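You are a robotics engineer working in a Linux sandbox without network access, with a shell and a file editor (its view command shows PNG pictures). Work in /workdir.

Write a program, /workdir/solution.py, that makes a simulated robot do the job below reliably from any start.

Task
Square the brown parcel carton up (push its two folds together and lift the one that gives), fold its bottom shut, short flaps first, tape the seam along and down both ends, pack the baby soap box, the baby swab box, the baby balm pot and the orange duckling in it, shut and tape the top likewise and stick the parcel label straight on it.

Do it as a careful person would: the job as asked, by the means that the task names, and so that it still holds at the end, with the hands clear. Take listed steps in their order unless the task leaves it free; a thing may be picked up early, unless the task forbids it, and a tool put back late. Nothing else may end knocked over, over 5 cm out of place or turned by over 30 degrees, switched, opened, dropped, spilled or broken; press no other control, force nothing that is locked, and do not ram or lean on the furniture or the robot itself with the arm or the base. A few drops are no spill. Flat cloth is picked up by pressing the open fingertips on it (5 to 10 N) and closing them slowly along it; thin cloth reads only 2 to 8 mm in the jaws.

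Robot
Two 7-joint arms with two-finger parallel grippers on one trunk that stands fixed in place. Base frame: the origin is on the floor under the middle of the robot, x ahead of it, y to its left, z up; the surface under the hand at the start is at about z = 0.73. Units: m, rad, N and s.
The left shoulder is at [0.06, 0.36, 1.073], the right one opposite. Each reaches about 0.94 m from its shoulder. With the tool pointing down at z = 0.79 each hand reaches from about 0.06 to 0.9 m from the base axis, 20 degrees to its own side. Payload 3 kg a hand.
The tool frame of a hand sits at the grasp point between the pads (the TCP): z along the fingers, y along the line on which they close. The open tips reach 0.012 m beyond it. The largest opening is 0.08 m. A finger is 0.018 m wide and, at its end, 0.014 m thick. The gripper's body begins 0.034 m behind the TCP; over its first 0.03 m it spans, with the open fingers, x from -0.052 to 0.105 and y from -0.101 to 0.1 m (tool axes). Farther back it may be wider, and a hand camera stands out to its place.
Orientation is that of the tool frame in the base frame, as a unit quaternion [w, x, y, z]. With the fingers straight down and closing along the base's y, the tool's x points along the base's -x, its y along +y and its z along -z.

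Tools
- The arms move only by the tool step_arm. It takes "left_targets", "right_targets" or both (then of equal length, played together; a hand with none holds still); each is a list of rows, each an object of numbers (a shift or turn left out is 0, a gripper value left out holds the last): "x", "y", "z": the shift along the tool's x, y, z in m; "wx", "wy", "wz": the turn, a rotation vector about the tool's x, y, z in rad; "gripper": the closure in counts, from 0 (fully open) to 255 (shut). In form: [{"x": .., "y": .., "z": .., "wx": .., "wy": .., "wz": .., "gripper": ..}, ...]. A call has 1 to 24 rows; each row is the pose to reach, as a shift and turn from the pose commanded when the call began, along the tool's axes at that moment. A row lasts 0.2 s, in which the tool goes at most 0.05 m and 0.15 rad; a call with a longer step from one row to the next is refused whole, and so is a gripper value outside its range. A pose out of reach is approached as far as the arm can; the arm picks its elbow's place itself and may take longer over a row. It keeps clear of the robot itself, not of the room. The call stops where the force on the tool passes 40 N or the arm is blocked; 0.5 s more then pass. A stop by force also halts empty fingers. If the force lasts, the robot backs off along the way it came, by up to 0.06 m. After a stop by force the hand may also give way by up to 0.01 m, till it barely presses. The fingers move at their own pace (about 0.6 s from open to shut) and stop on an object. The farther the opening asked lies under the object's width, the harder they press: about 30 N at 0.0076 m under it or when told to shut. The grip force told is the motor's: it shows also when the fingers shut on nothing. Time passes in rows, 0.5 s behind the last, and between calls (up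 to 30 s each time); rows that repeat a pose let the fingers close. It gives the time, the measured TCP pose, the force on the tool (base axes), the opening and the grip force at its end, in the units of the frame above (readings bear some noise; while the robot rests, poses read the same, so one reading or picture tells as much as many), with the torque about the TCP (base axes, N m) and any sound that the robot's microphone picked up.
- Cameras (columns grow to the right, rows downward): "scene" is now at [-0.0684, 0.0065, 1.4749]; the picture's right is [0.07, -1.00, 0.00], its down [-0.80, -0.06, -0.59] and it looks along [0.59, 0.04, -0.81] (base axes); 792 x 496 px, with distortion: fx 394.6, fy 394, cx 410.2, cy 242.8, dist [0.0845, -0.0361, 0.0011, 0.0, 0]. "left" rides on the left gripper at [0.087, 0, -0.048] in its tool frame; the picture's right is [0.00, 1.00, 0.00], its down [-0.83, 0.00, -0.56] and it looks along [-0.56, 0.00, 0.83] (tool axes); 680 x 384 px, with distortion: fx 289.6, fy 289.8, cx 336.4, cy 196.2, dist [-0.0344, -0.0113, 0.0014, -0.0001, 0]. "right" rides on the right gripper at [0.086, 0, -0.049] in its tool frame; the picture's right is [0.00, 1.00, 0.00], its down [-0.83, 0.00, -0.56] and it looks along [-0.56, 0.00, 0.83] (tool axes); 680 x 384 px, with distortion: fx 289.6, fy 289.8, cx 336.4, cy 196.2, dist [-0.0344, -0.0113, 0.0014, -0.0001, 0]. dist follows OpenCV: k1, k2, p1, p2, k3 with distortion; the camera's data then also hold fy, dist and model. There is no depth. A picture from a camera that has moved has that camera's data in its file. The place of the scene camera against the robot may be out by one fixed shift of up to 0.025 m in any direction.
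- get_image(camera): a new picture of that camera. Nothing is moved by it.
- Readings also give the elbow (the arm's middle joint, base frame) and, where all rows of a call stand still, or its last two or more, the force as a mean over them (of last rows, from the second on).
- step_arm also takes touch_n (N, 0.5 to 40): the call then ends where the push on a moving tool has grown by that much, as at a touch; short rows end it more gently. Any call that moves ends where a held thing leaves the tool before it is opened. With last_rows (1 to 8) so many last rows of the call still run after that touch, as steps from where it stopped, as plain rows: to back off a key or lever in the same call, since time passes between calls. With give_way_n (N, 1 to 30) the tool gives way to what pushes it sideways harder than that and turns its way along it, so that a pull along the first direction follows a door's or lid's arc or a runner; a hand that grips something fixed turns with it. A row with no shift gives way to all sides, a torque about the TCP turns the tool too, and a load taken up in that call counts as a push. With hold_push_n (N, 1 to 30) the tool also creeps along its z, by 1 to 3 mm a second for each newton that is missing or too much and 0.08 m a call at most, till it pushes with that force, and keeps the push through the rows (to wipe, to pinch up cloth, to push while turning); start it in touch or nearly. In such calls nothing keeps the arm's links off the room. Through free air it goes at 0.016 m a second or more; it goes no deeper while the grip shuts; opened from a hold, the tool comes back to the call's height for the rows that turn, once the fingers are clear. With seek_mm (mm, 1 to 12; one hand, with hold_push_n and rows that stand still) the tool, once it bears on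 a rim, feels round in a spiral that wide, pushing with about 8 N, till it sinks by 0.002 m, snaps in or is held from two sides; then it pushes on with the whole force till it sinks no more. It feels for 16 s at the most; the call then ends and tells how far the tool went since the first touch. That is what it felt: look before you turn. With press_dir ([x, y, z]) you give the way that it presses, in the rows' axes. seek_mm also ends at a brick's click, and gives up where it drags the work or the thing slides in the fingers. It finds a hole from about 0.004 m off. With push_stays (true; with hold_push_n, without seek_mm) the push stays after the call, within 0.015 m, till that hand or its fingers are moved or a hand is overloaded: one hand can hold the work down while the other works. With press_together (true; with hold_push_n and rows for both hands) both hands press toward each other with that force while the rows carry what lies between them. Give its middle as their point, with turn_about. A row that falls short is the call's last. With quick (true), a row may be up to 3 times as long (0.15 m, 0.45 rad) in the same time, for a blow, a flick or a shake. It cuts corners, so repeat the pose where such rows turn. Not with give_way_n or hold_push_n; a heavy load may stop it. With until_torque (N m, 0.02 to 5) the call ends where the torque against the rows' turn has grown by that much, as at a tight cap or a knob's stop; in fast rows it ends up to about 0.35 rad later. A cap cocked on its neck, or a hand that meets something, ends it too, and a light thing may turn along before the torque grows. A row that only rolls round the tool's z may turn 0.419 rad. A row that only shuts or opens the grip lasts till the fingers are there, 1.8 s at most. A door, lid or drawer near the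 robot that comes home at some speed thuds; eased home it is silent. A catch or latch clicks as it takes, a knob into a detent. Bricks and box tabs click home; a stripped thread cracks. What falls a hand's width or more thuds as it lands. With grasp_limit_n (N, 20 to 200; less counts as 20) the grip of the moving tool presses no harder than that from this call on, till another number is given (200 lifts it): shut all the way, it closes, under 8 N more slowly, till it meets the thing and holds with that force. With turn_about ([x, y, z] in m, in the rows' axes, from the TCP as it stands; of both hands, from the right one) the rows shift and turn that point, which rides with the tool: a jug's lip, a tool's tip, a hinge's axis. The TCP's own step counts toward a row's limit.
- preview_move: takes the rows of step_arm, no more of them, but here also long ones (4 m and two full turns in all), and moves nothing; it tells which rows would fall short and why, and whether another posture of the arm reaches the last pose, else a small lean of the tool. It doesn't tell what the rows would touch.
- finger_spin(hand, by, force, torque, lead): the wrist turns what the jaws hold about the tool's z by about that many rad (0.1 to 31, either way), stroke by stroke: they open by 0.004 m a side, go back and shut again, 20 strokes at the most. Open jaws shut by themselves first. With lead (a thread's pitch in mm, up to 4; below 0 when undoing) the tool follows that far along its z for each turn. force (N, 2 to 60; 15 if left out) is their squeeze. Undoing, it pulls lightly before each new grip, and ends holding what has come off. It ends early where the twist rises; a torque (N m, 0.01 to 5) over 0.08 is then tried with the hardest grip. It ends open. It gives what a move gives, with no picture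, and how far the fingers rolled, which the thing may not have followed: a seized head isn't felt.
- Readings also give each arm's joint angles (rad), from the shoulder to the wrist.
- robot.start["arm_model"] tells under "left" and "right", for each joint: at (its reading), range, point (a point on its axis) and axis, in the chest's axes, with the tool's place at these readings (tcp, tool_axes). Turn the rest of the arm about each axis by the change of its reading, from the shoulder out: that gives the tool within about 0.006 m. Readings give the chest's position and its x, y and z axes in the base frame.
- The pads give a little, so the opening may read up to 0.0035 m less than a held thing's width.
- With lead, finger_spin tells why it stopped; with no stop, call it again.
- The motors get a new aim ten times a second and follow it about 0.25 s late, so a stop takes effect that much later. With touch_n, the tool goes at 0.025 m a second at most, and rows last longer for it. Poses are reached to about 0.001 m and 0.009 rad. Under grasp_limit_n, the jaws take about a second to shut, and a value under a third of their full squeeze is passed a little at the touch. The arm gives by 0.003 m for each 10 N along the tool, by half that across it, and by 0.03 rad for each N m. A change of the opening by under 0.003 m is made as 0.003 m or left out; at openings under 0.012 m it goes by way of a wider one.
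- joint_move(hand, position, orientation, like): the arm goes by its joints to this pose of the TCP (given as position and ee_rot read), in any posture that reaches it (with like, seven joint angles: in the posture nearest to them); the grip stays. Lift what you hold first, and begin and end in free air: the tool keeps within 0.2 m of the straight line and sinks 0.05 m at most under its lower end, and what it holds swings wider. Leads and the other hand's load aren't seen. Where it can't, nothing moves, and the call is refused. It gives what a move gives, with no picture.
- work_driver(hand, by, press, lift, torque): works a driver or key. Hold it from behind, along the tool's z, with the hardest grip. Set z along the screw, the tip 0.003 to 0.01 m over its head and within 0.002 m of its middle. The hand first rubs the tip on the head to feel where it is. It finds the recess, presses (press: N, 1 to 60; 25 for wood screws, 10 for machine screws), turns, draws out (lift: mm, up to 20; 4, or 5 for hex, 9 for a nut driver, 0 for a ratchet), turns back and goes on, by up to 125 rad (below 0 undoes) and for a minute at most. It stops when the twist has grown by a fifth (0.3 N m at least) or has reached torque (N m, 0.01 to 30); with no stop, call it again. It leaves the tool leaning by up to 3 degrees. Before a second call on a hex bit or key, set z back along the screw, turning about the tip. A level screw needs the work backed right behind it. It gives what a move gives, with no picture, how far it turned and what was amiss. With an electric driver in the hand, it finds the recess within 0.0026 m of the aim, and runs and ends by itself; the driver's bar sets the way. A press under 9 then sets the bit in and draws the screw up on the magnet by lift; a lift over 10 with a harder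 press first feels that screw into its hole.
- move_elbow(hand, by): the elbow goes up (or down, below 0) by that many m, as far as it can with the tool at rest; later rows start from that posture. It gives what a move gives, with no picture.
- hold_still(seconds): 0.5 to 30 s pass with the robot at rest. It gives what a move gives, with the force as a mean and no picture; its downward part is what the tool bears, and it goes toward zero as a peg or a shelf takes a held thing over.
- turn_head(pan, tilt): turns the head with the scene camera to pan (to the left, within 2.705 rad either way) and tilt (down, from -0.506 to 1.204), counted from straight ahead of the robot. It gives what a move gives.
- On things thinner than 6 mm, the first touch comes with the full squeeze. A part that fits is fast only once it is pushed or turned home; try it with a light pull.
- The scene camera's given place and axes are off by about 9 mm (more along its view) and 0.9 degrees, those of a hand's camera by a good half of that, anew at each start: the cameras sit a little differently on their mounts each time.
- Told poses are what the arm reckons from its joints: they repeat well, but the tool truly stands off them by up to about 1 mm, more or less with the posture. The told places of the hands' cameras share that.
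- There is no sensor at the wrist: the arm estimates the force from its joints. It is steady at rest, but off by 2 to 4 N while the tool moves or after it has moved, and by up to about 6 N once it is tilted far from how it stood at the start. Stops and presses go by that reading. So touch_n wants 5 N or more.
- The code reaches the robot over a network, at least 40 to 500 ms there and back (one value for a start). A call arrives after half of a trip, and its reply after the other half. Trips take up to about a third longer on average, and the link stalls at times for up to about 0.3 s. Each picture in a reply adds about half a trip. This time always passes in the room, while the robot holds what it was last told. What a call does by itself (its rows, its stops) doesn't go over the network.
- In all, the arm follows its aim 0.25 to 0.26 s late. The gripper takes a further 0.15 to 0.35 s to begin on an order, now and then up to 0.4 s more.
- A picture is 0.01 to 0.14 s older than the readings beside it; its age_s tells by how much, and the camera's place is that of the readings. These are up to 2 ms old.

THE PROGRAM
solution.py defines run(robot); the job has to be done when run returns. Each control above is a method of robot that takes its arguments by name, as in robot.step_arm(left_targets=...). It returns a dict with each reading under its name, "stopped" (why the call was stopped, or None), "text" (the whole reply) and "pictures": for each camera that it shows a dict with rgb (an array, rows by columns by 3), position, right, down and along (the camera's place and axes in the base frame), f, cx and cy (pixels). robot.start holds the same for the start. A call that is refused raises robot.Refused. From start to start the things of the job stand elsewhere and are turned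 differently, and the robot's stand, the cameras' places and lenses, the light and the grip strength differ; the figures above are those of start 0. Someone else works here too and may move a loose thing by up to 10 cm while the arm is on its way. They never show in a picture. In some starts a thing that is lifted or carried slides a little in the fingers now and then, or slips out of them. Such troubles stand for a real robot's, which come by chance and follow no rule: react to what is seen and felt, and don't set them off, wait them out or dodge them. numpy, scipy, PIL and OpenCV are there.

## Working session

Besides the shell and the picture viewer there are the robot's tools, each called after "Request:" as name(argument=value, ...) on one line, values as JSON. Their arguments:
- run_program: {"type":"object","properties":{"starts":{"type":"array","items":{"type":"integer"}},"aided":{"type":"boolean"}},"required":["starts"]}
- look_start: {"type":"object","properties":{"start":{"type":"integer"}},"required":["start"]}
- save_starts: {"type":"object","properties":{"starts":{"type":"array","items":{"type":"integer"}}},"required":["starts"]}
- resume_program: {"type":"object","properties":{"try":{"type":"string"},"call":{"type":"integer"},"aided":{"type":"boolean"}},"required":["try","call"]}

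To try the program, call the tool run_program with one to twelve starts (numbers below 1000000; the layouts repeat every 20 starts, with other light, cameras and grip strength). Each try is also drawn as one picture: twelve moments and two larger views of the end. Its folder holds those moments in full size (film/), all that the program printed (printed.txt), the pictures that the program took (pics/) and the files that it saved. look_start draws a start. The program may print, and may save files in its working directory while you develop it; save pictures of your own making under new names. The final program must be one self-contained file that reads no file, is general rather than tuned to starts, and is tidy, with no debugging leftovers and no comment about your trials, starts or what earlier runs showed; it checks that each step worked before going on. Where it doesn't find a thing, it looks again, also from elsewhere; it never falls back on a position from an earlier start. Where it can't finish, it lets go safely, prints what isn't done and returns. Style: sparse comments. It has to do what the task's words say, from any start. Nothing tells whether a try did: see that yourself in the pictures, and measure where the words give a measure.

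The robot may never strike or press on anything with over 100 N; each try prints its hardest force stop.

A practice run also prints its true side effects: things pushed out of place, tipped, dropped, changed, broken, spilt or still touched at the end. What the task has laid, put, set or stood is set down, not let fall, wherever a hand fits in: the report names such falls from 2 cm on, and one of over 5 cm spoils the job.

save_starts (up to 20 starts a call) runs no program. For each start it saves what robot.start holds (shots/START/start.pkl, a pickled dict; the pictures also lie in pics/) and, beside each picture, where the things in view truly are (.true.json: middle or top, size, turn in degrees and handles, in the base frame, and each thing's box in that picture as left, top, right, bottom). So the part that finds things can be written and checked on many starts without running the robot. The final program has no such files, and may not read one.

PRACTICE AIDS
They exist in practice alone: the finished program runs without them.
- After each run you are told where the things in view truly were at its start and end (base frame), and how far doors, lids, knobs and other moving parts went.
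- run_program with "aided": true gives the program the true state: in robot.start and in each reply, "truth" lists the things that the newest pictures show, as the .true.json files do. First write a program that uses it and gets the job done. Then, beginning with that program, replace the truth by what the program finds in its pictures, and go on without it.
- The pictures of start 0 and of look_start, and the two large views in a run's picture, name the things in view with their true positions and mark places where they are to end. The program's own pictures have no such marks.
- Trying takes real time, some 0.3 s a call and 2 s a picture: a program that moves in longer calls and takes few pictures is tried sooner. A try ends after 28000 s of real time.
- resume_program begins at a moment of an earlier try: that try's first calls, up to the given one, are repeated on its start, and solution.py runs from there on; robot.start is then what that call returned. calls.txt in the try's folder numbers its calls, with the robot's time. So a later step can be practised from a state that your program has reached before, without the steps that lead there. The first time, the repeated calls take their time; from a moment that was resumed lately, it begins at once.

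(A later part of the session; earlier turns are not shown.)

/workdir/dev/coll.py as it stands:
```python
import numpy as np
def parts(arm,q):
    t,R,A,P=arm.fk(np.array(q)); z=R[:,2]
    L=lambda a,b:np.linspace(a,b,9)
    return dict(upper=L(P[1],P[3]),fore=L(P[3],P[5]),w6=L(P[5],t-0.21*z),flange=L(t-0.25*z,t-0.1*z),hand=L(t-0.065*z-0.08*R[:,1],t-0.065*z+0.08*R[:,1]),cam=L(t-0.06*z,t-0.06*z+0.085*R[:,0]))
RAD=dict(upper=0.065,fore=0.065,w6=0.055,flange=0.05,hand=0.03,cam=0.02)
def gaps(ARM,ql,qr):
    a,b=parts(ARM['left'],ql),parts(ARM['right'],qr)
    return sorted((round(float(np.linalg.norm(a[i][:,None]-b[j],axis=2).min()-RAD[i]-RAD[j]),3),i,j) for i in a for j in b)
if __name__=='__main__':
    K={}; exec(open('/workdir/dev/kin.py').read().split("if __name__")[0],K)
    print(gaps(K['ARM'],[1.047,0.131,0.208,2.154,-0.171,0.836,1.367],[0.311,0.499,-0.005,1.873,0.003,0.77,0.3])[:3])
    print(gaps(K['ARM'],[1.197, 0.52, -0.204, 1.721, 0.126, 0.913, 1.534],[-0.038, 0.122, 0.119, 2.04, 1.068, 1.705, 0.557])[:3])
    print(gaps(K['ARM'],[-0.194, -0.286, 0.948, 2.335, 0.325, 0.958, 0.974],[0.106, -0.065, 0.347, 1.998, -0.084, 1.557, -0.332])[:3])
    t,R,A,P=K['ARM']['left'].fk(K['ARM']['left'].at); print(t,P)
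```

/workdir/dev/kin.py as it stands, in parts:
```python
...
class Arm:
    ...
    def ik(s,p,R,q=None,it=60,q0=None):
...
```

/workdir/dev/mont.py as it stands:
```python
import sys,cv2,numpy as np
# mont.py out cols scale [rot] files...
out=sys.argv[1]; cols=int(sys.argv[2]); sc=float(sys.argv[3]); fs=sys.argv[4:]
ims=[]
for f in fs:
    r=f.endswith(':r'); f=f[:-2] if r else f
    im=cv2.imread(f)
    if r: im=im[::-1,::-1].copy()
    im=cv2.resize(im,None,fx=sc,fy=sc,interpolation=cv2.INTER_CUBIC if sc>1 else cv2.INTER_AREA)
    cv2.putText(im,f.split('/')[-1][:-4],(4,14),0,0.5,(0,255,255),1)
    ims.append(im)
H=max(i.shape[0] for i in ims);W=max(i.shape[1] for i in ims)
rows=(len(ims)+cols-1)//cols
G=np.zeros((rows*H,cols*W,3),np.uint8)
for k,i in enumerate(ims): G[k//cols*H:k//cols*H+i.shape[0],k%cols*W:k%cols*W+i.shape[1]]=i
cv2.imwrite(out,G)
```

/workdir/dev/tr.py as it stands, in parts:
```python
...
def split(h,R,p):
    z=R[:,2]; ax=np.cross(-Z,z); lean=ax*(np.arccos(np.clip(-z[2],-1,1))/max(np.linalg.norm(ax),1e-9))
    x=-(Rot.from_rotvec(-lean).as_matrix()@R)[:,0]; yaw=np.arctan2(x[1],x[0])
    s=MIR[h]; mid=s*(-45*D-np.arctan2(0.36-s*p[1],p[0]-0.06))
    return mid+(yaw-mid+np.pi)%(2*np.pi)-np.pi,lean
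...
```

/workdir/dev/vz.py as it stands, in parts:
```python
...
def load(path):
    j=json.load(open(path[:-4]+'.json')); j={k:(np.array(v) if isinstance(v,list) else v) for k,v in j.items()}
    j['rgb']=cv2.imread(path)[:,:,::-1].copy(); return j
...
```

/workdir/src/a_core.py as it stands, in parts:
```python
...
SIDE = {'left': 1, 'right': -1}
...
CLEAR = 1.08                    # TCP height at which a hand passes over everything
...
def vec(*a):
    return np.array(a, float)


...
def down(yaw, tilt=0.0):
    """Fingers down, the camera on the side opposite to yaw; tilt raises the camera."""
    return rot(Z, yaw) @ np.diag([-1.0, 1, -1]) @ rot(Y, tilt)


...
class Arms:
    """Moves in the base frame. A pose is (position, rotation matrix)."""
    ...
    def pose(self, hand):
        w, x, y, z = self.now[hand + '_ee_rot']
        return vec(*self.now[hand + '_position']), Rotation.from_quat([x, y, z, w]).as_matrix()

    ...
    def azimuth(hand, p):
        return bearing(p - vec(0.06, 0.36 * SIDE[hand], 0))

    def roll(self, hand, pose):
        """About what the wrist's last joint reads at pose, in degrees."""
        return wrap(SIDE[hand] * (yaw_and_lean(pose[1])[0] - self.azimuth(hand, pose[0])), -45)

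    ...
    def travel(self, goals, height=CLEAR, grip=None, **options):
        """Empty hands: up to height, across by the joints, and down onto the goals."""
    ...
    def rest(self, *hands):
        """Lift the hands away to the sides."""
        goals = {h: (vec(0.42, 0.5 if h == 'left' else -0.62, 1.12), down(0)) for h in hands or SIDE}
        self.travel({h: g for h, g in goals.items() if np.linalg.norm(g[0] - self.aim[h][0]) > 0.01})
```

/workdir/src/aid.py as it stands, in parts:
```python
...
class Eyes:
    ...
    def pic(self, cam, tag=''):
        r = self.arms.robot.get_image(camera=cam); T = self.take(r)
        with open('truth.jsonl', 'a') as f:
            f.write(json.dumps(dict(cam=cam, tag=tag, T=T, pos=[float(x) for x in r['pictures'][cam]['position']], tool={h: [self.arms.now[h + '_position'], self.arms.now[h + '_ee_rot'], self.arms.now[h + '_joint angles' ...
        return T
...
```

View /tmp/m.png

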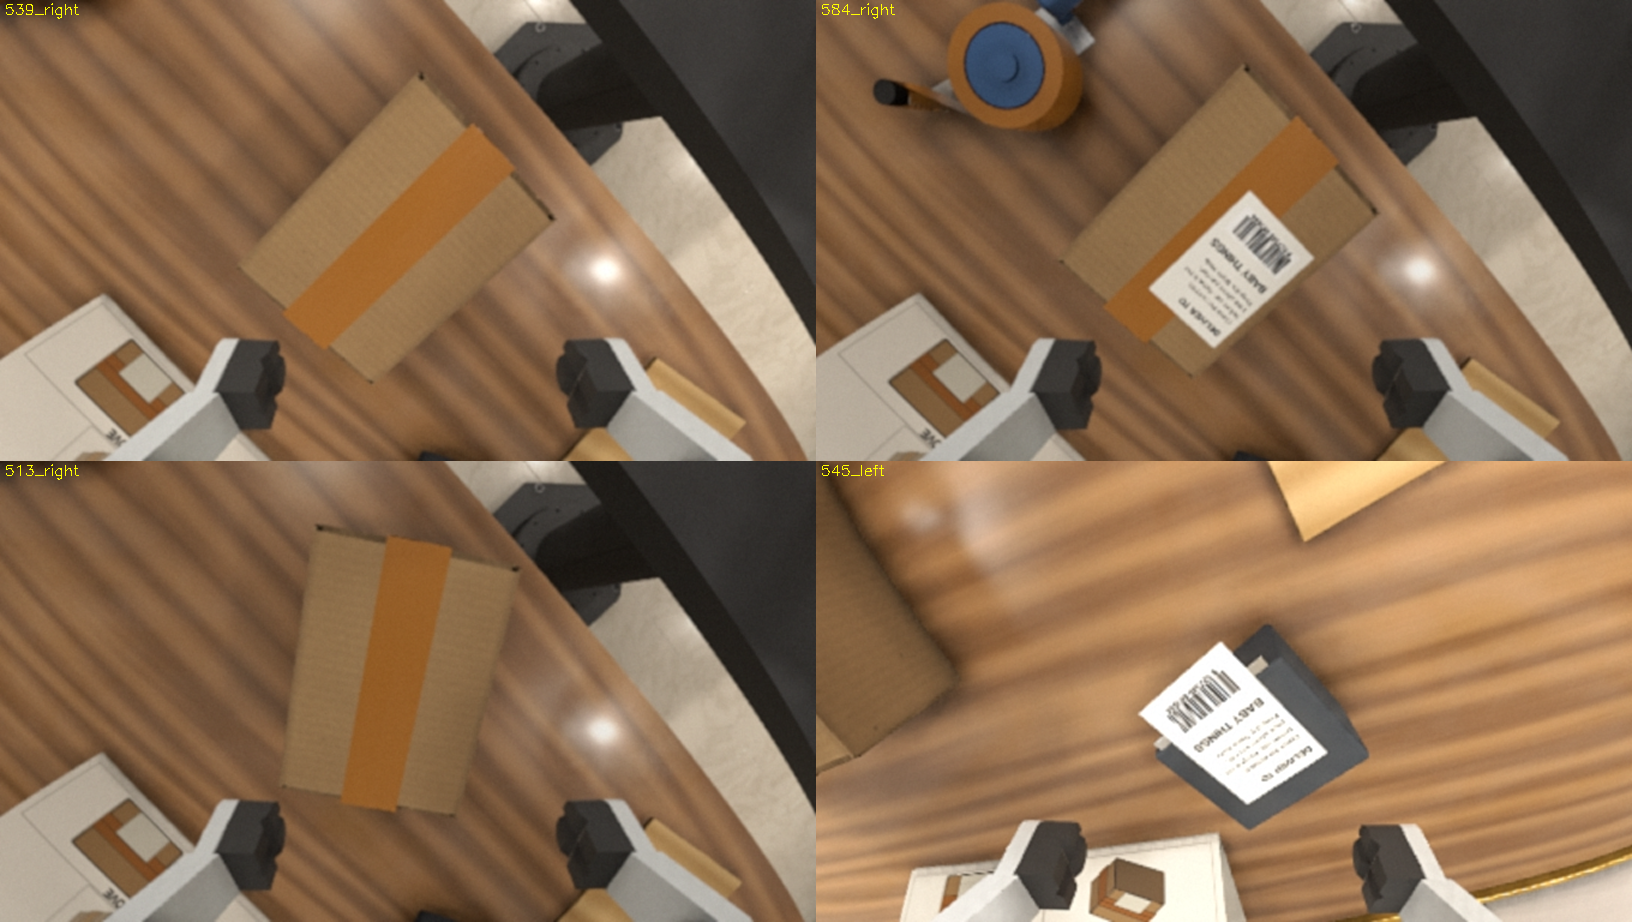

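```bash
cd /workdir; cat dev/kin.py; cat dev/dry.py; python3 - <<'E'
import json,glob
for s in range(20):
    T={}
    for f in glob.glob(f'shots/{s}/pics/*.true.json'):
        j=json.load(open(f))
        for t in (j if isinstance(j,list) else j.get('things',j)): T[t['name']]=t
    g=lambda n: '%5.2f %5.2f %4.0f'%(*T[n]['centre'][:2],T[n]['yaw']) if n in T else '   -     -     -'
    print('%2d'%s,'| c',g('brown parcel carton'),'| gun',g('blue tape gun'),'| board',g('gift board'),'| label',g('parcel label'))
E
```

```text
import pickle,numpy as np
exec(open('/workdir/dev/base1.py').read().split('class Bot')[0])
S=pickle.load(open('/workdir/shots/19/start.pkl','rb')); M=S['arm_model']; CH=V(0,0,1.0729)
def skew(a): return np.array([[0,-a[2],a[1]],[a[2],0,-a[0]],[-a[1],a[0],0]])
class Arm:
    def __init__(s,h):
        m=M[h]; s.h=h; s.at=V(*m['at']); s.ax=[unit(a) for a in m['axis']]; s.pt=[V(*p)+CH for p in m['point']]
        s.lo,s.hi=np.array(m['range']).T; s.tcp=V(*m['tcp'])+CH; s.R=np.array(m['tool_axes']).T
        s.K=[skew(a) for a in s.ax]; s.K2=[k@k for k in s.K]
    def fk(s,q):
        R=np.eye(3); t=np.zeros(3); A=[];P=[]
        for i in range(7):
            A.append(R@s.ax[i]); P.append(R@s.pt[i]+t); d=q[i]-s.at[i]
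            r=np.eye(3)+np.sin(d)*s.K[i]+(1-np.cos(d))*s.K2[i]
            t=t+R@(s.pt[i]-r@s.pt[i]); R=R@r
        return R@s.tcp+t,R@s.R,np.array(A),np.array(P)
    def ik(s,p,R,q=None,it=60,q0=None):
        q=s.at.copy() if q is None else q.copy()
        mid=V(0,0,0,2.0,0,1.2,-0.8)
        for k in range(it):
            t,r,A,P=s.fk(q)
            e=np.r_[p-t,Rot.from_matrix(R@r.T).as_rotvec()*0.3]
            J=np.r_[np.cross(A,t-P).T,A.T*0.3]
            Ji=J.T@np.linalg.inv(J@J.T+1e-4*np.eye(6))
            g=-(q-mid)*V(0.3,0.1,1,0,0.15,0,0)*0.1
            g+=0.5*(np.maximum(0,s.lo+0.35-q)-np.maximum(0,q-s.hi+0.35))
            dq=Ji@e+(np.eye(7)-Ji@J)@g*(k<it-8)
            dq*=min(1,0.3/np.abs(dq).max()); q=np.clip(q+dq,s.lo,s.hi)
        t,r,A,P=s.fk(q)
        err=np.linalg.norm(p-t)+0.1*np.linalg.norm(Rot.from_matrix(R@r.T).as_rotvec())
        return q,err,min((q-s.lo).min(),(s.hi-q).min()),P
ARM={h:Arm(h) for h in('left','right')}
def chk(h,poses,pr=True,tag=''):
    a=ARM[h]; q=a.at; out=[]
    p0,R0,_,_=a.fk(q)
    for p,R in poses:
        rv=Rot.from_matrix(R0.T@R).as_rotvec(); n=int(np.linalg.norm(rv)/0.5)+1
        for i in range(1,n+1):
            q,e,m,P=a.ik(p0+(p-p0)*i/n,R0@Rot.from_rotvec(rv*i/n).as_matrix(),q,40 if i==n else 12)
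        p0,R0=p,R; out.append((e,m,q,P))
        if pr: print(tag,h[0],p.round(3),'err %.3f marg %.2f'%(e,m),q.round(2),'elb',P[3].round(2),'wr',P[4].round(2))
    return out
if __name__=='__main__':
    print(ARM['left'].fk(V(2.217,1.023,-0.935,2.297,-0.529,0.056,1.998))[3])
    print(ARM['left'].fk(V(1.742,0.763,-0.672,2.22,-0.733,0.12,1.97))[3])
    chk('left',[(V(0.38,-0.112,0.747),down(0)@rot(Y,-33*D))])
    chk('left',[(V(0.38,-0.112,0.747),down(-60*D)@rot(Y,-5*D))])
    chk('right',[(V(0.38,-0.112,0.747),down(0)@rot(Y,-33*D))])
"""dry run: reach of every pose of the job for a given spot"""
import sys,pickle,numpy as np
from types import SimpleNamespace as NS
K={}; exec(open('/workdir/dev/kin.py').read().split("if __name__")[0],K)
exec(open('/workdir/src/a_core.py').read()); exec(open('/workdir/src/c_job.py').read())
exec(open('/workdir/src/aid.py').read().split('def truth_box')[0])
exec(open('/workdir/dev/coll.py').read().split('if __name__')[0])
class Mock:
    class Refused(Exception): pass
    def __init__(s):
        s.q={h:K['ARM'][h].at.copy() for h in SIDE}; s.P={h:K['ARM'][h].fk(s.q[h])[:2] for h in SIDE}; s.start=s.reply(); s.gap=(9,); s.worst={}
    def reply(s):
        r=dict(text='',stopped=None,time_s=0)
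        for h in SIDE:
            x,y,z,w=Rotation.from_matrix(s.P[h][1]).as_quat()
            r.update({h+'_position':list(s.P[h][0]),h+'_ee_rot':[w,x,y,z],h+'_joint angles':list(s.q[h]),h+'_opening':0.0035,h+'_wrist_force':[0,0,0]})
        return r
    def go(s,h,p,R,q,it):
        q,e,m,P=K['ARM'][h].ik(p,R,q,it); s.q[h]=q; s.P[h]=(p,R)
        d=np.linalg.norm(P[5]-P[1]); w=s.worst.setdefault(h,dict(e=(0,),m=(9,),d=(0,),s=(9,)))
        if e>w['e'][0]: w['e']=(round(e,3),p.round(2).tolist())
        if m<w['m'][0]: w['m']=(round(m,2),q.round(1).tolist())
        if d>w['d'][0]: w['d']=(round(d,3),p.round(2).tolist())
        if abs(q[5])<w['s'][0]: w['s']=(round(abs(q[5]),2),)
    def step_arm(s,left_targets=None,right_targets=None,**k):
        P0=dict(s.P)
        for i in range(len(left_targets or right_targets)):
            for h,rows in (('left',left_targets),('right',right_targets)):
                if not rows: continue
                p,R=P0[h]; r=rows[i]
                g=lambda *k:vec(*[r.get(c,0) for c in k])
                s.go(h,p+R@g('x','y','z'),R@Rotation.from_rotvec(g('wx','wy','wz')).as_matrix(),s.q[h],12)
            G=gaps(K['ARM'],s.q['left'],s.q['right'])[0]
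            if G[0]<s.gap[0]: s.gap=G+(s.P['left'][0].round(2).tolist(),s.P['right'][0].round(2).tolist())
        return s.reply()
    def joint_move(s,hand,position,orientation,like):
        w,x,y,z=orientation; s.go(hand,vec(*position),Rotation.from_quat([x,y,z,w]).as_matrix(),vec(*like),60); return s.reply()
    def hold_still(s,seconds): return s.reply()
class Eyes:
    def __init__(s,arms): pass
    def log(s,t): pass
    def box(s): return s.b
    def flat(s): return s.f
    def gun(s): return s.g
    def gift(s,g,close=0): return NS(place=s.gp,yaw=20)
    def label(s): return s.l
def test(x,y,b,r,az,only=None):
    ts=vec(0.06+r*cos(b),-0.36+r*sin(b),0); az+=b
    R=Mock(); J=Job(R); E=J.eyes; J.edge=x-0.2 if x<0.51 else 0.38; J.spot=vec(x,y,0); J.gun_home=(vec(x+0.15,y-0.3,0.759),0); J.flip_spot=vec(x,y-0.04,0)
    E.g=J.gun_park(); E.gp=vec(x,y+0.35,0.738); E.l=(vec(x+0.22,y+0.3,0.805),10)
    def B(up,yaw,s=60,l=0): E.b=Box((ts if yaw==az else vec(x,y,0))+Z*(0.8435 if up else 0.9165),yaw,90,[s,s],[l,l])
    def F(a): E.f=NS(fold=vec(max(0.28,J.edge),y,0),u=X,yaw=0,angle=a)
    J.check_pinch=lambda h:None
    grip=J.arms.grip; W=[0.022]
    J.arms.grip=lambda h,v,limit=200:W[0]
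    def pack(g): W[0]=g.width; B(1,90,0,-39); J.pack(g); W[0]=0.022
    steps=[('fetch',lambda:(F(2),J.fetch_flat())),('break',J.break_flat),('square',lambda:(F(22),J.square_up())),('shorts',lambda:(B(0,90),J.fold_shorts())),('longs',J.fold_longs),
      ('turn',lambda:J.turn(az,ts)),('tape',lambda:(B(0,az,60,50),J.tape())),('turn0',lambda:J.turn(0,J.flip_spot)),('flip',lambda:(B(0,0),J.flip())),('spread',lambda:(B(1,0),J.spread(False))),('open',J.turn_open),('spread2',lambda:(B(1,90),J.spread(True)))]+[(g.name,lambda g=g:pack(g)) for g in GIFTS]+[
      ('shorts2',J.fold_shorts),('longs2',lambda:(B(1,90,60,-39),J.fold_longs())),('turn2',lambda:J.turn(az,ts)),('tape2',lambda:(B(1,az,60,50),J.tape())),('turn3',lambda:J.turn(0,J.spot)),('label',lambda:(B(1,0),J.label()))]
    print('SPOT',b,r,round(az-b),'%.3f %.3f'%(x,y))
    for n,f in steps:
        if only and n not in only: continue
        J.arms.rest(); R.worst={}; R.gap=(9,); f()
        if R.gap[0]<0.06: print('  ',n,'GAP',R.gap)
        for h,w in R.worst.items():
            o=[(k,w[k]) for k,bad in (('e',w['e'][0]>0.002),('m',w['m'][0]<0.2),('d',w['d'][0]>0.70)) if bad]
            if o: print('  ',n,h,str(o).replace('np.float64',''))
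for a in eval(sys.argv[1]): test(*a,sys.argv[2:])
 0 | c  0.42 -0.07  -23 | gun    -     -     - | board  0.40  0.27  149 | label  0.63  0.28 -103
 1 | c  0.42 -0.33  -24 | gun  0.42 -0.58   -1 | board  0.41  0.04 -135 | label  0.62  0.08  -96
 2 | c  0.55 -0.27   28 | gun    -     -     - | board  0.57  0.19  -59 | label  0.81  0.04  -84
 3 | c  0.45 -0.15    6 | gun    -     -     - | board    -     -     - | label  0.61  0.20 -104
 4 | c  0.49 -0.25    9 | gun  0.54 -0.48    0 | board  0.50  0.22  179 | label  0.70  0.20  -92
 5 | c  0.36 -0.13    0 | gun    -     -     - | board  0.41  0.20 -122 | label  0.61  0.18  -76
 6 | c  0.53 -0.02  -10 | gun    -     -     - | board  0.50  0.30 -142 | label  0.72  0.20  -74
 7 | c  0.43 -0.18   21 | gun  0.50 -0.47   18 | board  0.44  0.17  -51 | label  0.73  0.15 -113
 8 | c  0.47 -0.28  -15 | gun  0.50 -0.52  -26 | board  0.44  0.13   68 | label  0.72  0.10  -85
 9 | c  0.40 -0.06  -32 | gun    -     -     - | board  0.40  0.24  -80 | label  0.59  0.23  -87
10 | c  0.55 -0.20   11 | gun    -     -     - | board  0.55  0.09 -156 | label  0.73  0.09  -88
11 | c    -     -     - | gun  0.46 -0.54   -3 | board  0.42  0.18 -120 | label  0.62  0.17 -110
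12 | c  0.47 -0.13   40 | gun  0.47 -0.47   16 | board  0.43  0.27 -157 | label  0.71  0.15 -100
13 | c    -     -     - | gun    -     -     - | board    -     -     - | label  0.59  0.16 -108
14 | c  0.56 -0.01    9 | gun    -     -     - | board  0.51  0.28   46 | label  0.73  0.28  -68
15 | c  0.49 -0.20  -15 | gun  0.56 -0.46  -15 | board  0.50  0.10  -61 | label  0.75  0.16  -65
16 | c  0.48 -0.20  -10 | gun    -     -     - | board    -     -     - | label  0.69  0.09  -96
17 | c  0.50 -0.03  -39 | gun  0.58 -0.36    3 | board  0.45  0.25  -85 | label  0.71  0.32  -54
18 | c  0.43 -0.16  -18 | gun  0.46 -0.41   -7 | board  0.43  0.15  101 | label  0.63  0.28 -118
19 | c  0.50 -0.11    0 | gun  0.47 -0.40   -7 | board  0.46  0.31  -79 | label  0.67  0.15  -67
```

```bash
cd /workdir; cat > dev/reach.py <<'E'
import numpy as np
K={}; exec(open('/workdir/dev/kin.py').read().split("if __name__")[0],K)
exec(open('/workdir/src/a_core.py').read())
A=Arms.__new__(Arms)
def reach(h,pose,pr=True,tag=''):
    turn=-SIDE[h]*np.radians(A.azimuth(h,pose[0])); like=vec(turn,0,0,2.2,0,1.0,np.radians(A.roll(h,pose)))
    q,e,m,P=K['ARM'][h].ik(pose[0],pose[1],like,80)
    if pr: print(tag,h,pose[0].round(2),'err %.3f marg %.2f reach %.2f'%(e,m,np.linalg.norm(P[5]-P[1])),q.round(1))
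    return e,m,np.linalg.norm(P[5]-P[1])
E
python3 - <<'E'
exec(open('/workdir/dev/reach.py').read())
V={'right':[(0.45,-0.5,0,28),(0.45,-0.2,0,0),(0.55,-0.05,90,15),(0.58,-0.08,-60,20),(0.62,-0.1,170,25),(0.5,-0.15,45,-5)],
'left':[(0.42,0.25,0,25),(0.45,0.1,0,0),(0.55,0.15,-90,15),(0.56,0.08,60,20),(0.62,0.15,-170,25),(0.5,0.2,-45,-5)]}
for h,vs in V.items():
    for x,y,yaw,t in vs: reach(h,(vec(x,y,1.06),down(yaw,t)),tag=(yaw,t))
E
```

```text
(0, 28) right [ 0.45 -0.5   1.06] err 0.000 marg 0.87 reach 0.48 [-0.2 -0.1 -0.1  2.2 -0.1  1.5 -0.2]
(0, 0) right [ 0.45 -0.2   1.06] err 0.000 marg 0.55 reach 0.39 [ 0.3 -0.4  0.1  2.5  0.   1.   0.4]
(90, 15) right [ 0.55 -0.05  1.06] err 0.000 marg 1.21 reach 0.56 [ 0.5  0.2  0.1  1.8 -0.2  1.3 -0.8]
(-60, 20) right [ 0.58 -0.08  1.06] err 0.000 marg 0.79 reach 0.54 [0.3 0.2 0.1 1.9 0.4 1.1 1.3]
(170, 25) right [ 0.62 -0.1   1.06] err 0.000 marg 0.93 reach 0.49 [ 0.4  0.1  0.1  2.1 -0.5  0.6 -2.2]
(45, -5) right [ 0.5  -0.15  1.06] err 0.000 marg 0.68 reach 0.43 [ 0.3 -0.2  0.1  2.4  0.1  0.9 -0.4]
(0, 25) left [0.42 0.25 1.06] err 0.000 marg 0.72 reach 0.44 [ 0.2 -0.2  0.1  2.3  0.1  1.5  0.2]
(0, 0) left [0.45 0.1  1.06] err 0.000 marg 0.69 reach 0.43 [ 0.4 -0.2  0.1  2.3  0.   1.   0.6]
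(-90, 15) left [0.55 0.15 1.06] err 0.000 marg 1.00 reach 0.51 [ 0.4  0.   0.1  2.  -0.3  1.2 -1. ]
(60, 20) left [0.56 0.08 1.06] err 0.000 marg 0.79 reach 0.53 [0.3 0.1 0.1 2.  0.4 1.1 1.3]
(-170, 25) left [0.62 0.15 1.06] err 0.000 marg 0.84 reach 0.47 [ 0.3  0.   0.1  2.2 -0.4  0.6 -2.3]
(-45, -5) left [0.5  0.2  1.06] err 0.000 marg 0.63 reach 0.41 [ 0.3 -0.3  0.1  2.4  0.1  0.9 -0.5]
```

```bash
cd /workdir; cat > /tmp/surv.py <<'E'

def run(robot):
    arms = Arms(robot); eyes = Eyes(arms)
    arms.rest()
    eyes.pic('scene', 'survey')
    V={'right':[(0.45,-0.5,0,28),(0.45,-0.2,0,0),(0.5,-0.15,45,-5),(0.55,-0.05,90,15),(0.62,-0.1,170,25),(0.58,-0.08,-60,20)],
       'left':[(0.42,0.25,0,25),(0.45,0.1,0,0),(0.5,0.2,-45,-5),(0.55,0.15,-90,15),(0.62,0.15,-170,25),(0.56,0.08,60,20)]}
    for h, vs in V.items():
        for x, y, yaw, t in vs:
            arms.travel({h: (vec(x, y, CLEAR), down(yaw, t))})
            eyes.pic(h, 'survey')
        arms.rest(h)
    eyes.pic('scene', 'survey')
E
cat src/a_core.py src/aid.py /tmp/surv.py > solution.py
```

```text
(no output)
```

Request:
run_program(starts=[0,1,2,10,12,17], aided=true)

```text
start 0: the program ran to its end; ended at 59 s after 31 calls; force stops 0; side effects: none; picture: runs/074_start0/film.png
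truly, at the start (base frame, m): brown parcel carton middle [0.424, -0.065, 0.732], turned -23.0 degrees; baby soap box middle [0.461, 0.292, 0.754], turned -127.0 degrees; brown parcel carton inside top [0.405, -0.111, 0.808], turned -23.0 degrees; baby swab box middle [0.33, 0.246, 0.759], turned -117.0 degrees; baby balm pot middle [0.385, 0.338, 0.758], turned 149.0 degrees; orange duckling middle [0.405, 0.201, 0.761], turned 79.0 degrees; parcel label middle [0.627, 0.282, 0.805], turned -103.0 degrees; label feeder middle [0.652, 0.277, 0.767], turned -103.0 degrees; brown parcel carton left wall middle [0.396, -0.053, 0.738], turned to 2.0 degrees (shut 90.0, open 0.0); brown parcel carton back wall middle [0.562, -0.124, 0.741], turned to 178.0 degrees (shut 90.0, open 0.0); gift board middle [0.395, 0.267, 0.734], turned 149.0 degrees; brown parcel carton left top flap middle [0.432, 0.03, 0.738], turned to 0.0 degrees (shut 90.0, open 0.0); brown parcel carton front top flap middle [0.461, 0.021, 0.732], turned to 0.0 degrees (shut 90.0, open 0.0); brown parcel carton back top flap middle [0.599, -0.038, 0.741], turned to 0.0 degrees (shut 90.0, open 0.0); brown parcel carton left bottom flap middle [0.361, -0.136, 0.738], turned to 0.0 degrees (shut 90.0, open 0.0); brown parcel carton front bottom flap middle [0.387, -0.151, 0.732], turned to 0.0 degrees (shut 90.0, open 0.0)
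truly, at the end (base frame, m): brown parcel carton middle [0.424, -0.065, 0.732], turned -23.0 degrees; baby soap box middle [0.461, 0.292, 0.754], turned -127.0 degrees; brown parcel carton inside top [0.405, -0.111, 0.808], turned -23.0 degrees; baby swab box middle [0.33, 0.246, 0.759], turned -117.0 degrees; baby balm pot middle [0.385, 0.338, 0.758], turned 149.0 degrees; orange duckling middle [0.405, 0.201, 0.761], turned 79.0 degrees; parcel label middle [0.627, 0.282, 0.805], turned -103.0 degrees; blue tape gun middle [0.422, -0.377, 0.759], turned 1.0 degrees
truly, parts that move: brown parcel carton left wall turns from 90 (shut) to 0 (open) degrees: 2 at the start, 2 to 2 on the way, 2 at the end; brown parcel carton back wall turns from 90 (shut) to 0 (open) degrees: 178 at the start, 178 to 178 on the way, 178 at the end; brown parcel carton left top flap turns from 90 (shut) to 0 (open) degrees: 0 at the start, 0 to 0 on the way, 0 at the end; brown parcel carton front top flap turns from 90 (shut) to 0 (open) degrees: 0 at the start, 0 to 0 on the way, 0 at the end; brown parcel carton back top flap turns from 90 (shut) to 0 (open) degrees: 0 at the start, 0 to 0 on the way, 0 at the end; brown parcel carton left bottom flap turns from 90 (shut) to 0 (open) degrees: 0 at the start, 0 to 0 on the way, 0 at the end; brown parcel carton front bottom flap turns from 90 (shut) to 0 (open) degrees: 0 at the start, 0 to 0 on the way, 0 at the end; brown parcel carton back bottom flap turns from 90 (shut) to 0 (open) degrees: 0 at the start, 0 to 0 on the way, 0 at the end

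start 1: the program ran to its end; ended at 52 s after 31 calls; force stops 0; side effects: none; picture: runs/074_start1/film.png
truly, at the start (base frame, m): brown parcel carton middle [0.42, -0.332, 0.732], turned -24.0 degrees; baby soap box middle [0.4, 0.111, 0.754], turned -51.0 degrees; brown parcel carton inside top [0.4, -0.378, 0.808], turned -24.0 degrees; baby swab box middle [0.413, -0.027, 0.759], turned -41.0 degrees; baby balm pot middle [0.337, 0.049, 0.758], turned -135.0 degrees; orange duckling middle [0.475, 0.035, 0.761], turned 155.0 degrees; parcel label middle [0.617, 0.084, 0.805], turned -96.0 degrees; blue tape gun middle [0.422, -0.579, 0.759], turned -1.0 degrees; label feeder middle [0.642, 0.081, 0.767], turned -96.0 degrees; brown parcel carton back bottom flap middle [0.52, -0.479, 0.741], turned to 0.0 degrees (shut 90.0, open 0.0); gift board middle [0.408, 0.042, 0.734], turned -135.0 degrees; brown parcel carton front bottom flap middle [0.382, -0.418, 0.732], turned to 0.0 degrees (shut 90.0, open 0.0); brown parcel carton left bottom flap middle [0.357, -0.402, 0.738], turned to 0.0 degrees (shut 90.0, open 0.0); brown parcel carton back wall middle [0.558, -0.393, 0.741], turned to 178.0 degrees (shut 90.0, open 0.0); brown parcel carton left wall middle [0.393, -0.32, 0.738], turned to 2.0 degrees (shut 90.0, open 0.0); brown parcel carton left top flap middle [0.429, -0.238, 0.738], turned to 0.0 degrees (shut 90.0, open 0.0)
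truly, at the end (base frame, m): brown parcel carton middle [0.42, -0.332, 0.732], turned -24.0 degrees; baby soap box middle [0.4, 0.111, 0.754], turned -51.0 degrees; brown parcel carton inside top [0.4, -0.378, 0.808], turned -24.0 degrees; baby swab box middle [0.413, -0.027, 0.759], turned -41.0 degrees; baby balm pot middle [0.337, 0.049, 0.758], turned -135.0 degrees; orange duckling middle [0.475, 0.035, 0.761], turned 155.0 degrees; parcel label middle [0.617, 0.084, 0.805], turned -96.0 degrees; blue tape gun middle [0.422, -0.579, 0.759], turned -1.0 degrees; brown parcel carton back bottom flap middle [0.52, -0.479, 0.741], turned to 0.0 degrees (shut 90.0, open 0.0); brown parcel carton front bottom flap middle [0.382, -0.418, 0.732], turned to 0.0 degrees (shut 90.0, open 0.0); brown parcel carton left bottom flap middle [0.357, -0.402, 0.738], turned to 0.0 degrees (shut 90.0, open 0.0)
truly, parts that move: brown parcel carton back bottom flap turns from 90 (shut) to 0 (open) degrees: 0 at the start, 0 to 0 on the way, 0 at the end; brown parcel carton front bottom flap turns from 90 (shut) to 0 (open) degrees: 0 at the start, 0 to 0 on the way, 0 at the end; brown parcel carton left bottom flap turns from 90 (shut) to 0 (open) degrees: 0 at the start, 0 to 0 on the way, 0 at the end; brown parcel carton back wall turns from 90 (shut) to 0 (open) degrees: 178 at the start, 178 to 178 on the way, 178 at the end; brown parcel carton left wall turns from 90 (shut) to 0 (open) degrees: 2 at the start, 2 to 2 on the way, 2 at the end; brown parcel carton left top flap turns from 90 (shut) to 0 (open) degrees: 0 at the start, 0 to 0 on the way, 0 at the end; brown parcel carton back top flap turns from 90 (shut) to 0 (open) degrees: 0 at the start, 0 to 0 on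 the way, 0 at the end; brown parcel carton front top flap turns from 90 (shut) to 0 (open) degrees: 0 at the start, 0 to 0 on the way, 0 at the end

start 2: the program ran to its end; ended at 48 s after 31 calls; force stops 0; side effects: none; picture: runs/074_start2/film.png
truly, at the start (base frame, m): brown parcel carton middle [0.546, -0.271, 0.732], turned 28.0 degrees; baby soap box middle [0.502, 0.198, 0.754], turned 25.0 degrees; brown parcel carton inside top [0.57, -0.315, 0.808], turned 28.0 degrees; baby swab box middle [0.639, 0.177, 0.759], turned 35.0 degrees; baby balm pot middle [0.547, 0.122, 0.758], turned -59.0 degrees; orange duckling middle [0.594, 0.253, 0.761], turned -129.0 degrees; parcel label middle [0.81, 0.045, 0.805], turned -84.0 degrees; gift board middle [0.571, 0.189, 0.734], turned -59.0 degrees; brown parcel carton left wall middle [0.52, -0.285, 0.738], turned to 2.0 degrees (shut 90.0, open 0.0); brown parcel carton left top flap middle [0.477, -0.206, 0.738], turned to 0.0 degrees (shut 90.0, open 0.0); brown parcel carton left bottom flap middle [0.562, -0.365, 0.738], turned to 0.0 degrees (shut 90.0, open 0.0); brown parcel carton front top flap middle [0.502, -0.189, 0.732], turned to 0.0 degrees (shut 90.0, open 0.0); brown parcel carton front bottom flap middle [0.591, -0.354, 0.732], turned to 0.0 degrees (shut 90.0, open 0.0); label feeder middle [0.836, 0.048, 0.767], turned -84.0 degrees; brown parcel carton back top flap middle [0.634, -0.118, 0.741], turned to 0.0 degrees (shut 90.0, open 0.0); brown parcel carton right top flap middle [0.662, -0.107, 0.734], turned to -0.0 degrees (shut 90.0, open 0.0)
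truly, at the end (base frame, m): brown parcel carton middle [0.546, -0.271, 0.732], turned 28.0 degrees; baby soap box middle [0.502, 0.198, 0.754], turned 25.0 degrees; brown parcel carton inside top [0.57, -0.315, 0.808], turned 28.0 degrees; baby swab box middle [0.639, 0.177, 0.759], turned 35.0 degrees; baby balm pot middle [0.547, 0.122, 0.758], turned -59.0 degrees; orange duckling middle [0.594, 0.253, 0.761], turned -129.0 degrees; parcel label middle [0.81, 0.045, 0.805], turned -84.0 degrees; blue tape gun middle [0.586, -0.584, 0.759], turned -1.0 degrees
truly, parts that move: brown parcel carton left wall turns from 90 (shut) to 0 (open) degrees: 2 at the start, 2 to 2 on the way, 2 at the end; brown parcel carton left top flap turns from 90 (shut) to 0 (open) degrees: 0 at the start, 0 to 0 on the way, 0 at the end; brown parcel carton left bottom flap turns from 90 (shut) to 0 (open) degrees: 0 at the start, 0 to 0 on the way, 0 at the end; brown parcel carton front top flap turns from 90 (shut) to 0 (open) degrees: 0 at the start, 0 to 0 on the way, 0 at the end; brown parcel carton front bottom flap turns from 90 (shut) to 0 (open) degrees: 0 at the start, 0 to 0 on the way, 0 at the end; brown parcel carton back top flap turns from 90 (shut) to 0 (open) degrees: 0 at the start, 0 to 0 on the way, 0 at the end; brown parcel carton right top flap turns from 90 (shut) to 0 (open) degrees: -0 at the start, -0 to -0 on the way, -0 at the end; brown parcel carton back wall turns from 90 (shut) to 0 (open) degrees: 178 at the start, 178 to 178 on the way, 178 at the end

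start 10: the program ran to its end; ended at 58 s after 31 calls; force stops 0; side effects: none; picture: runs/074_start10/film.png
truly, at the start (base frame, m): brown parcel carton middle [0.549, -0.197, 0.732], turned 11.0 degrees; baby soap box middle [0.57, 0.155, 0.754], turned -72.0 degrees; brown parcel carton inside top [0.559, -0.245, 0.808], turned 11.0 degrees; baby swab box middle [0.534, 0.021, 0.759], turned -62.0 degrees; baby balm pot middle [0.49, 0.119, 0.758], turned -156.0 degrees; orange duckling middle [0.614, 0.057, 0.761], turned 134.0 degrees; parcel label middle [0.734, 0.09, 0.805], turned -88.0 degrees; gift board middle [0.554, 0.087, 0.734], turned -156.0 degrees; brown parcel carton front top flap middle [0.53, -0.105, 0.732], turned to 0.0 degrees (shut 90.0, open 0.0); brown parcel carton left top flap middle [0.502, -0.115, 0.738], turned to 0.0 degrees (shut 90.0, open 0.0); brown parcel carton left bottom flap middle [0.537, -0.291, 0.738], turned to 0.0 degrees (shut 90.0, open 0.0); label feeder middle [0.76, 0.091, 0.767], turned -88.0 degrees; brown parcel carton left wall middle [0.52, -0.203, 0.738], turned to 2.0 degrees (shut 90.0, open 0.0); brown parcel carton back top flap middle [0.677, -0.075, 0.741], turned to 0.0 degrees (shut 90.0, open 0.0); brown parcel carton front bottom flap middle [0.568, -0.289, 0.732], turned to 0.0 degrees (shut 90.0, open 0.0); brown parcel carton back wall middle [0.696, -0.167, 0.741], turned to 178.0 degrees (shut 90.0, open 0.0)
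truly, at the end (base frame, m): brown parcel carton middle [0.549, -0.197, 0.732], turned 11.0 degrees; baby soap box middle [0.57, 0.155, 0.754], turned -72.0 degrees; brown parcel carton inside top [0.559, -0.245, 0.808], turned 11.0 degrees; baby swab box middle [0.534, 0.021, 0.759], turned -62.0 degrees; baby balm pot middle [0.49, 0.119, 0.758], turned -156.0 degrees; orange duckling middle [0.614, 0.057, 0.761], turned 134.0 degrees; parcel label middle [0.734, 0.09, 0.805], turned -88.0 degrees; blue tape gun middle [0.636, -0.567, 0.759], turned 14.0 degrees
truly, parts that move: brown parcel carton front top flap turns from 90 (shut) to 0 (open) degrees: 0 at the start, 0 to 0 on the way, 0 at the end; brown parcel carton left top flap turns from 90 (shut) to 0 (open) degrees: 0 at the start, 0 to 0 on the way, 0 at the end; brown parcel carton left bottom flap turns from 90 (shut) to 0 (open) degrees: 0 at the start, 0 to 0 on the way, 0 at the end; brown parcel carton left wall turns from 90 (shut) to 0 (open) degrees: 2 at the start, 2 to 2 on the way, 2 at the end; brown parcel carton back top flap turns from 90 (shut) to 0 (open) degrees: 0 at the start, 0 to 0 on the way, 0 at the end; brown parcel carton front bottom flap turns from 90 (shut) to 0 (open) degrees: 0 at the start, 0 to 0 on the way, 0 at the end; brown parcel carton back wall turns from 90 (shut) to 0 (open) degrees: 178 at the start, 178 to 178 on the way, 178 at the end; brown parcel carton back bottom flap turns from 90 (shut) to 0 (open) degrees: 0 at the start, 0 to 0 on the way, 0 at the end

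start 12: the program ran to its end; ended at 48 s after 31 calls; force stops 0; side effects: none; picture: runs/074_start12/film.png
truly, at the start (base frame, m): brown parcel carton middle [0.473, -0.128, 0.732], turned 40.0 degrees; baby soap box middle [0.451, 0.334, 0.754], turned -73.0 degrees; brown parcel carton inside top [0.505, -0.166, 0.808], turned 40.0 degrees; baby swab box middle [0.411, 0.202, 0.759], turned -63.0 degrees; baby balm pot middle [0.37, 0.301, 0.758], turned -157.0 degrees; orange duckling middle [0.492, 0.236, 0.761], turned 133.0 degrees; parcel label middle [0.708, 0.15, 0.805], turned -100.0 degrees; gift board middle [0.432, 0.267, 0.734], turned -157.0 degrees; brown parcel carton left bottom flap middle [0.508, -0.216, 0.738], turned to 0.0 degrees (shut 90.0, open 0.0); brown parcel carton front bottom flap middle [0.533, -0.2, 0.732], turned to 0.0 degrees (shut 90.0, open 0.0); label feeder middle [0.734, 0.146, 0.767], turned -100.0 degrees; brown parcel carton left wall middle [0.45, -0.148, 0.738], turned to 2.0 degrees (shut 90.0, open 0.0); brown parcel carton back bottom flap middle [0.648, -0.103, 0.741], turned to 0.0 degrees (shut 90.0, open 0.0); blue tape gun middle [0.47, -0.471, 0.759], turned 16.0 degrees; brown parcel carton back top flap middle [0.527, 0.04, 0.741], turned to 0.0 degrees (shut 90.0, open 0.0); brown parcel carton back wall middle [0.587, -0.031, 0.741], turned to 178.0 degrees (shut 90.0, open 0.0)
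truly, at the end (base frame, m): brown parcel carton middle [0.473, -0.128, 0.732], turned 40.0 degrees; baby soap box middle [0.451, 0.334, 0.754], turned -73.0 degrees; brown parcel carton inside top [0.505, -0.166, 0.808], turned 40.0 degrees; baby swab box middle [0.411, 0.202, 0.759], turned -63.0 degrees; baby balm pot middle [0.37, 0.301, 0.758], turned -157.0 degrees; orange duckling middle [0.492, 0.236, 0.761], turned 133.0 degrees; parcel label middle [0.708, 0.15, 0.805], turned -100.0 degrees; blue tape gun middle [0.47, -0.471, 0.759], turned 16.0 degrees
truly, parts that move: brown parcel carton left bottom flap turns from 90 (shut) to 0 (open) degrees: 0 at the start, 0 to 0 on the way, 0 at the end; brown parcel carton front bottom flap turns from 90 (shut) to 0 (open) degrees: 0 at the start, 0 to 0 on the way, 0 at the end; brown parcel carton left wall turns from 90 (shut) to 0 (open) degrees: 2 at the start, 2 to 2 on the way, 2 at the end; brown parcel carton back bottom flap turns from 90 (shut) to 0 (open) degrees: 0 at the start, 0 to 0 on the way, 0 at the end; brown parcel carton back top flap turns from 90 (shut) to 0 (open) degrees: 0 at the start, 0 to 0 on the way, 0 at the end; brown parcel carton back wall turns from 90 (shut) to 0 (open) degrees: 178 at the start, 178 to 178 on the way, 178 at the end; brown parcel carton left top flap turns from 90 (shut) to 0 (open) degrees: 0 at the start, 0 to 0 on the way, 0 at the end; brown parcel carton front top flap turns from 90 (shut) to 0 (open) degrees: 0 at the start, 0 to 0 on the way, 0 at the end

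start 17: the program ran to its end; ended at 46 s after 31 calls; force stops 0; side effects: none; picture: runs/074_start17/film.png
truly, at the start (base frame, m): brown parcel carton middle [0.496, -0.028, 0.732], turned -39.0 degrees; baby soap box middle [0.393, 0.289, 0.754], turned -1.0 degrees; brown parcel carton inside top [0.465, -0.067, 0.808], turned -39.0 degrees; baby swab box middle [0.506, 0.209, 0.759], turned 9.0 degrees; baby balm pot middle [0.4, 0.201, 0.758], turned -85.0 degrees; orange duckling middle [0.499, 0.297, 0.761], turned -155.0 degrees; parcel label middle [0.715, 0.323, 0.805], turned -54.0 degrees; brown parcel carton back wall middle [0.613, -0.122, 0.741], turned to 178.0 degrees (shut 90.0, open 0.0); brown parcel carton back top flap middle [0.672, -0.048, 0.741], turned to 0.0 degrees (shut 90.0, open 0.0); brown parcel carton back bottom flap middle [0.554, -0.195, 0.741], turned to 0.0 degrees (shut 90.0, open 0.0); label feeder middle [0.736, 0.338, 0.767], turned -54.0 degrees; parcel leaflet middle [0.903, -0.002, 0.863], turned -99.0 degrees; brown parcel carton front top flap middle [0.555, 0.045, 0.732], turned to 0.0 degrees (shut 90.0, open 0.0); gift board middle [0.451, 0.25, 0.734], turned -85.0 degrees; blue tape gun middle [0.578, -0.358, 0.759], turned 3.0 degrees; brown parcel carton left wall middle [0.473, -0.009, 0.738], turned to 2.0 degrees (shut 90.0, open 0.0)
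truly, at the end (base frame, m): brown parcel carton middle [0.496, -0.028, 0.732], turned -39.0 degrees; baby soap box middle [0.393, 0.289, 0.754], turned -1.0 degrees; brown parcel carton inside top [0.465, -0.067, 0.808], turned -39.0 degrees; baby swab box middle [0.506, 0.209, 0.759], turned 9.0 degrees; baby balm pot middle [0.4, 0.201, 0.758], turned -85.0 degrees; orange duckling middle [0.499, 0.297, 0.761], turned -155.0 degrees; parcel label middle [0.715, 0.323, 0.805], turned -54.0 degrees
truly, parts that move: brown parcel carton back wall turns from 90 (shut) to 0 (open) degrees: 178 at the start, 178 to 178 on the way, 178 at the end; brown parcel carton back top flap turns from 90 (shut) to 0 (open) degrees: 0 at the start, 0 to 0 on the way, 0 at the end; brown parcel carton back bottom flap turns from 90 (shut) to 0 (open) degrees: 0 at the start, 0 to 0 on the way, 0 at the end; brown parcel carton front top flap turns from 90 (shut) to 0 (open) degrees: 0 at the start, 0 to 0 on the way, 0 at the end; brown parcel carton left wall turns from 90 (shut) to 0 (open) degrees: 2 at the start, 2 to 2 on the way, 2 at the end; brown parcel carton front bottom flap turns from 90 (shut) to 0 (open) degrees: 0 at the start, 0 to 0 on the way, 0 at the end; brown parcel carton left bottom flap turns from 90 (shut) to 0 (open) degrees: 0 at the start, 0 to 0 on the way, 0 at the end; brown parcel carton left top flap turns from 90 (shut) to 0 (open) degrees: 0 at the start, 0 to 0 on the way, 0 at the end
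```

```bash
cd /workdir; ls -la --time-style=full-iso runs/07[4-9]*/film.png runs/07[4-9]*/solution.py runs/07[4-9]*/pics/*scene.png | cut -c30-
```

```text
343 1970-01-01 00:00:00.000000000 +0000 runs/074_start0/film.png
086 1970-01-01 00:00:00.000000000 +0000 runs/074_start0/pics/000_scene.png
515 1970-01-01 00:00:00.000000000 +0000 runs/074_start0/pics/005_scene.png
208 1970-01-01 00:00:00.000000000 +0000 runs/074_start0/pics/039_scene.png
842 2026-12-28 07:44:35.279523851 +0000 runs/074_start0/solution.py
474 1970-01-01 00:00:00.000000000 +0000 runs/074_start1/film.png
902 1970-01-01 00:00:00.000000000 +0000 runs/074_start1/pics/000_scene.png
762 1970-01-01 00:00:00.000000000 +0000 runs/074_start1/pics/005_scene.png
211 1970-01-01 00:00:00.000000000 +0000 runs/074_start1/pics/038_scene.png
842 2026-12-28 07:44:35.427891287 +0000 runs/074_start1/solution.py
471 1970-01-01 00:00:00.000000000 +0000 runs/074_start10/film.png
104 1970-01-01 00:00:00.000000000 +0000 runs/074_start10/pics/000_scene.png
003 1970-01-01 00:00:00.000000000 +0000 runs/074_start10/pics/005_scene.png
907 1970-01-01 00:00:00.000000000 +0000 runs/074_start10/pics/039_scene.png
842 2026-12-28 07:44:54.767940640 +0000 runs/074_start10/solution.py
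895 1970-01-01 00:00:00.000000000 +0000 runs/074_start12/film.png
483 1970-01-01 00:00:00.000000000 +0000 runs/074_start12/pics/000_scene.png
655 1970-01-01 00:00:00.000000000 +0000 runs/074_start12/pics/005_scene.png
031 1970-01-01 00:00:00.000000000 +0000 runs/074_start12/pics/038_scene.png
842 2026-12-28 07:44:55.454934042 +0000 runs/074_start12/solution.py
413 1970-01-01 00:00:00.000000000 +0000 runs/074_start17/film.png
757 1970-01-01 00:00:00.000000000 +0000 runs/074_start17/pics/000_scene.png
212 1970-01-01 00:00:00.000000000 +0000 runs/074_start17/pics/005_scene.png
202 1970-01-01 00:00:00.000000000 +0000 runs/074_start17/pics/037_scene.png
842 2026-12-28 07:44:35.585629030 +0000 runs/074_start17/solution.py
331 1970-01-01 00:00:00.000000000 +0000 runs/074_start2/film.png
227 1970-01-01 00:00:00.000000000 +0000 runs/074_start2/pics/000_scene.png
584 1970-01-01 00:00:00.000000000 +0000 runs/074_start2/pics/005_scene.png
510 1970-01-01 00:00:00.000000000 +0000 runs/074_start2/pics/038_scene.png
842 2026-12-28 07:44:35.111487951 +0000 runs/074_start2/solution.py
```

```bash
cd /workdir; P=runs/074_start10/pics; python3 dev/mont.py /tmp/m.png 4 0.62 $(ls $P/*right.png | tail -n 6) $(ls $P/*left.png | tail -n 6); ls $P/*.png | tr '\n' ' '; cat $P/005_scene.json | tr -d '\n ' | cut -c1-600
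```

```text
runs/074_start10/pics/000_left.png runs/074_start10/pics/000_right.png runs/074_start10/pics/000_scene.png runs/074_start10/pics/005_scene.png runs/074_start10/pics/007_right.png runs/074_start10/pics/010_right.png runs/074_start10/pics/012_right.png runs/074_start10/pics/015_right.png runs/074_start10/pics/017_right.png runs/074_start10/pics/020_right.png runs/074_start10/pics/024_left.png runs/074_start10/pics/026_left.png runs/074_start10/pics/029_left.png runs/074_start10/pics/031_left.png runs/074_start10/pics/034_left.png runs/074_start10/pics/037_left.png runs/074_start10/pics/039_scene.png {"position":[-0.0627,-0.0176,1.4831],"right":[-0.1719,-0.9851,0.0],"down":[-0.7424,0.1295,-0.6573],"along":[0.6475,-0.113,-0.7536],"f":374.3,"cx":410.2,"cy":242.8,"fy":373.8,"dist":[0.0845,-0.0361,0.0011,0.0,0],"model":"radial","age_s":0.046}
```

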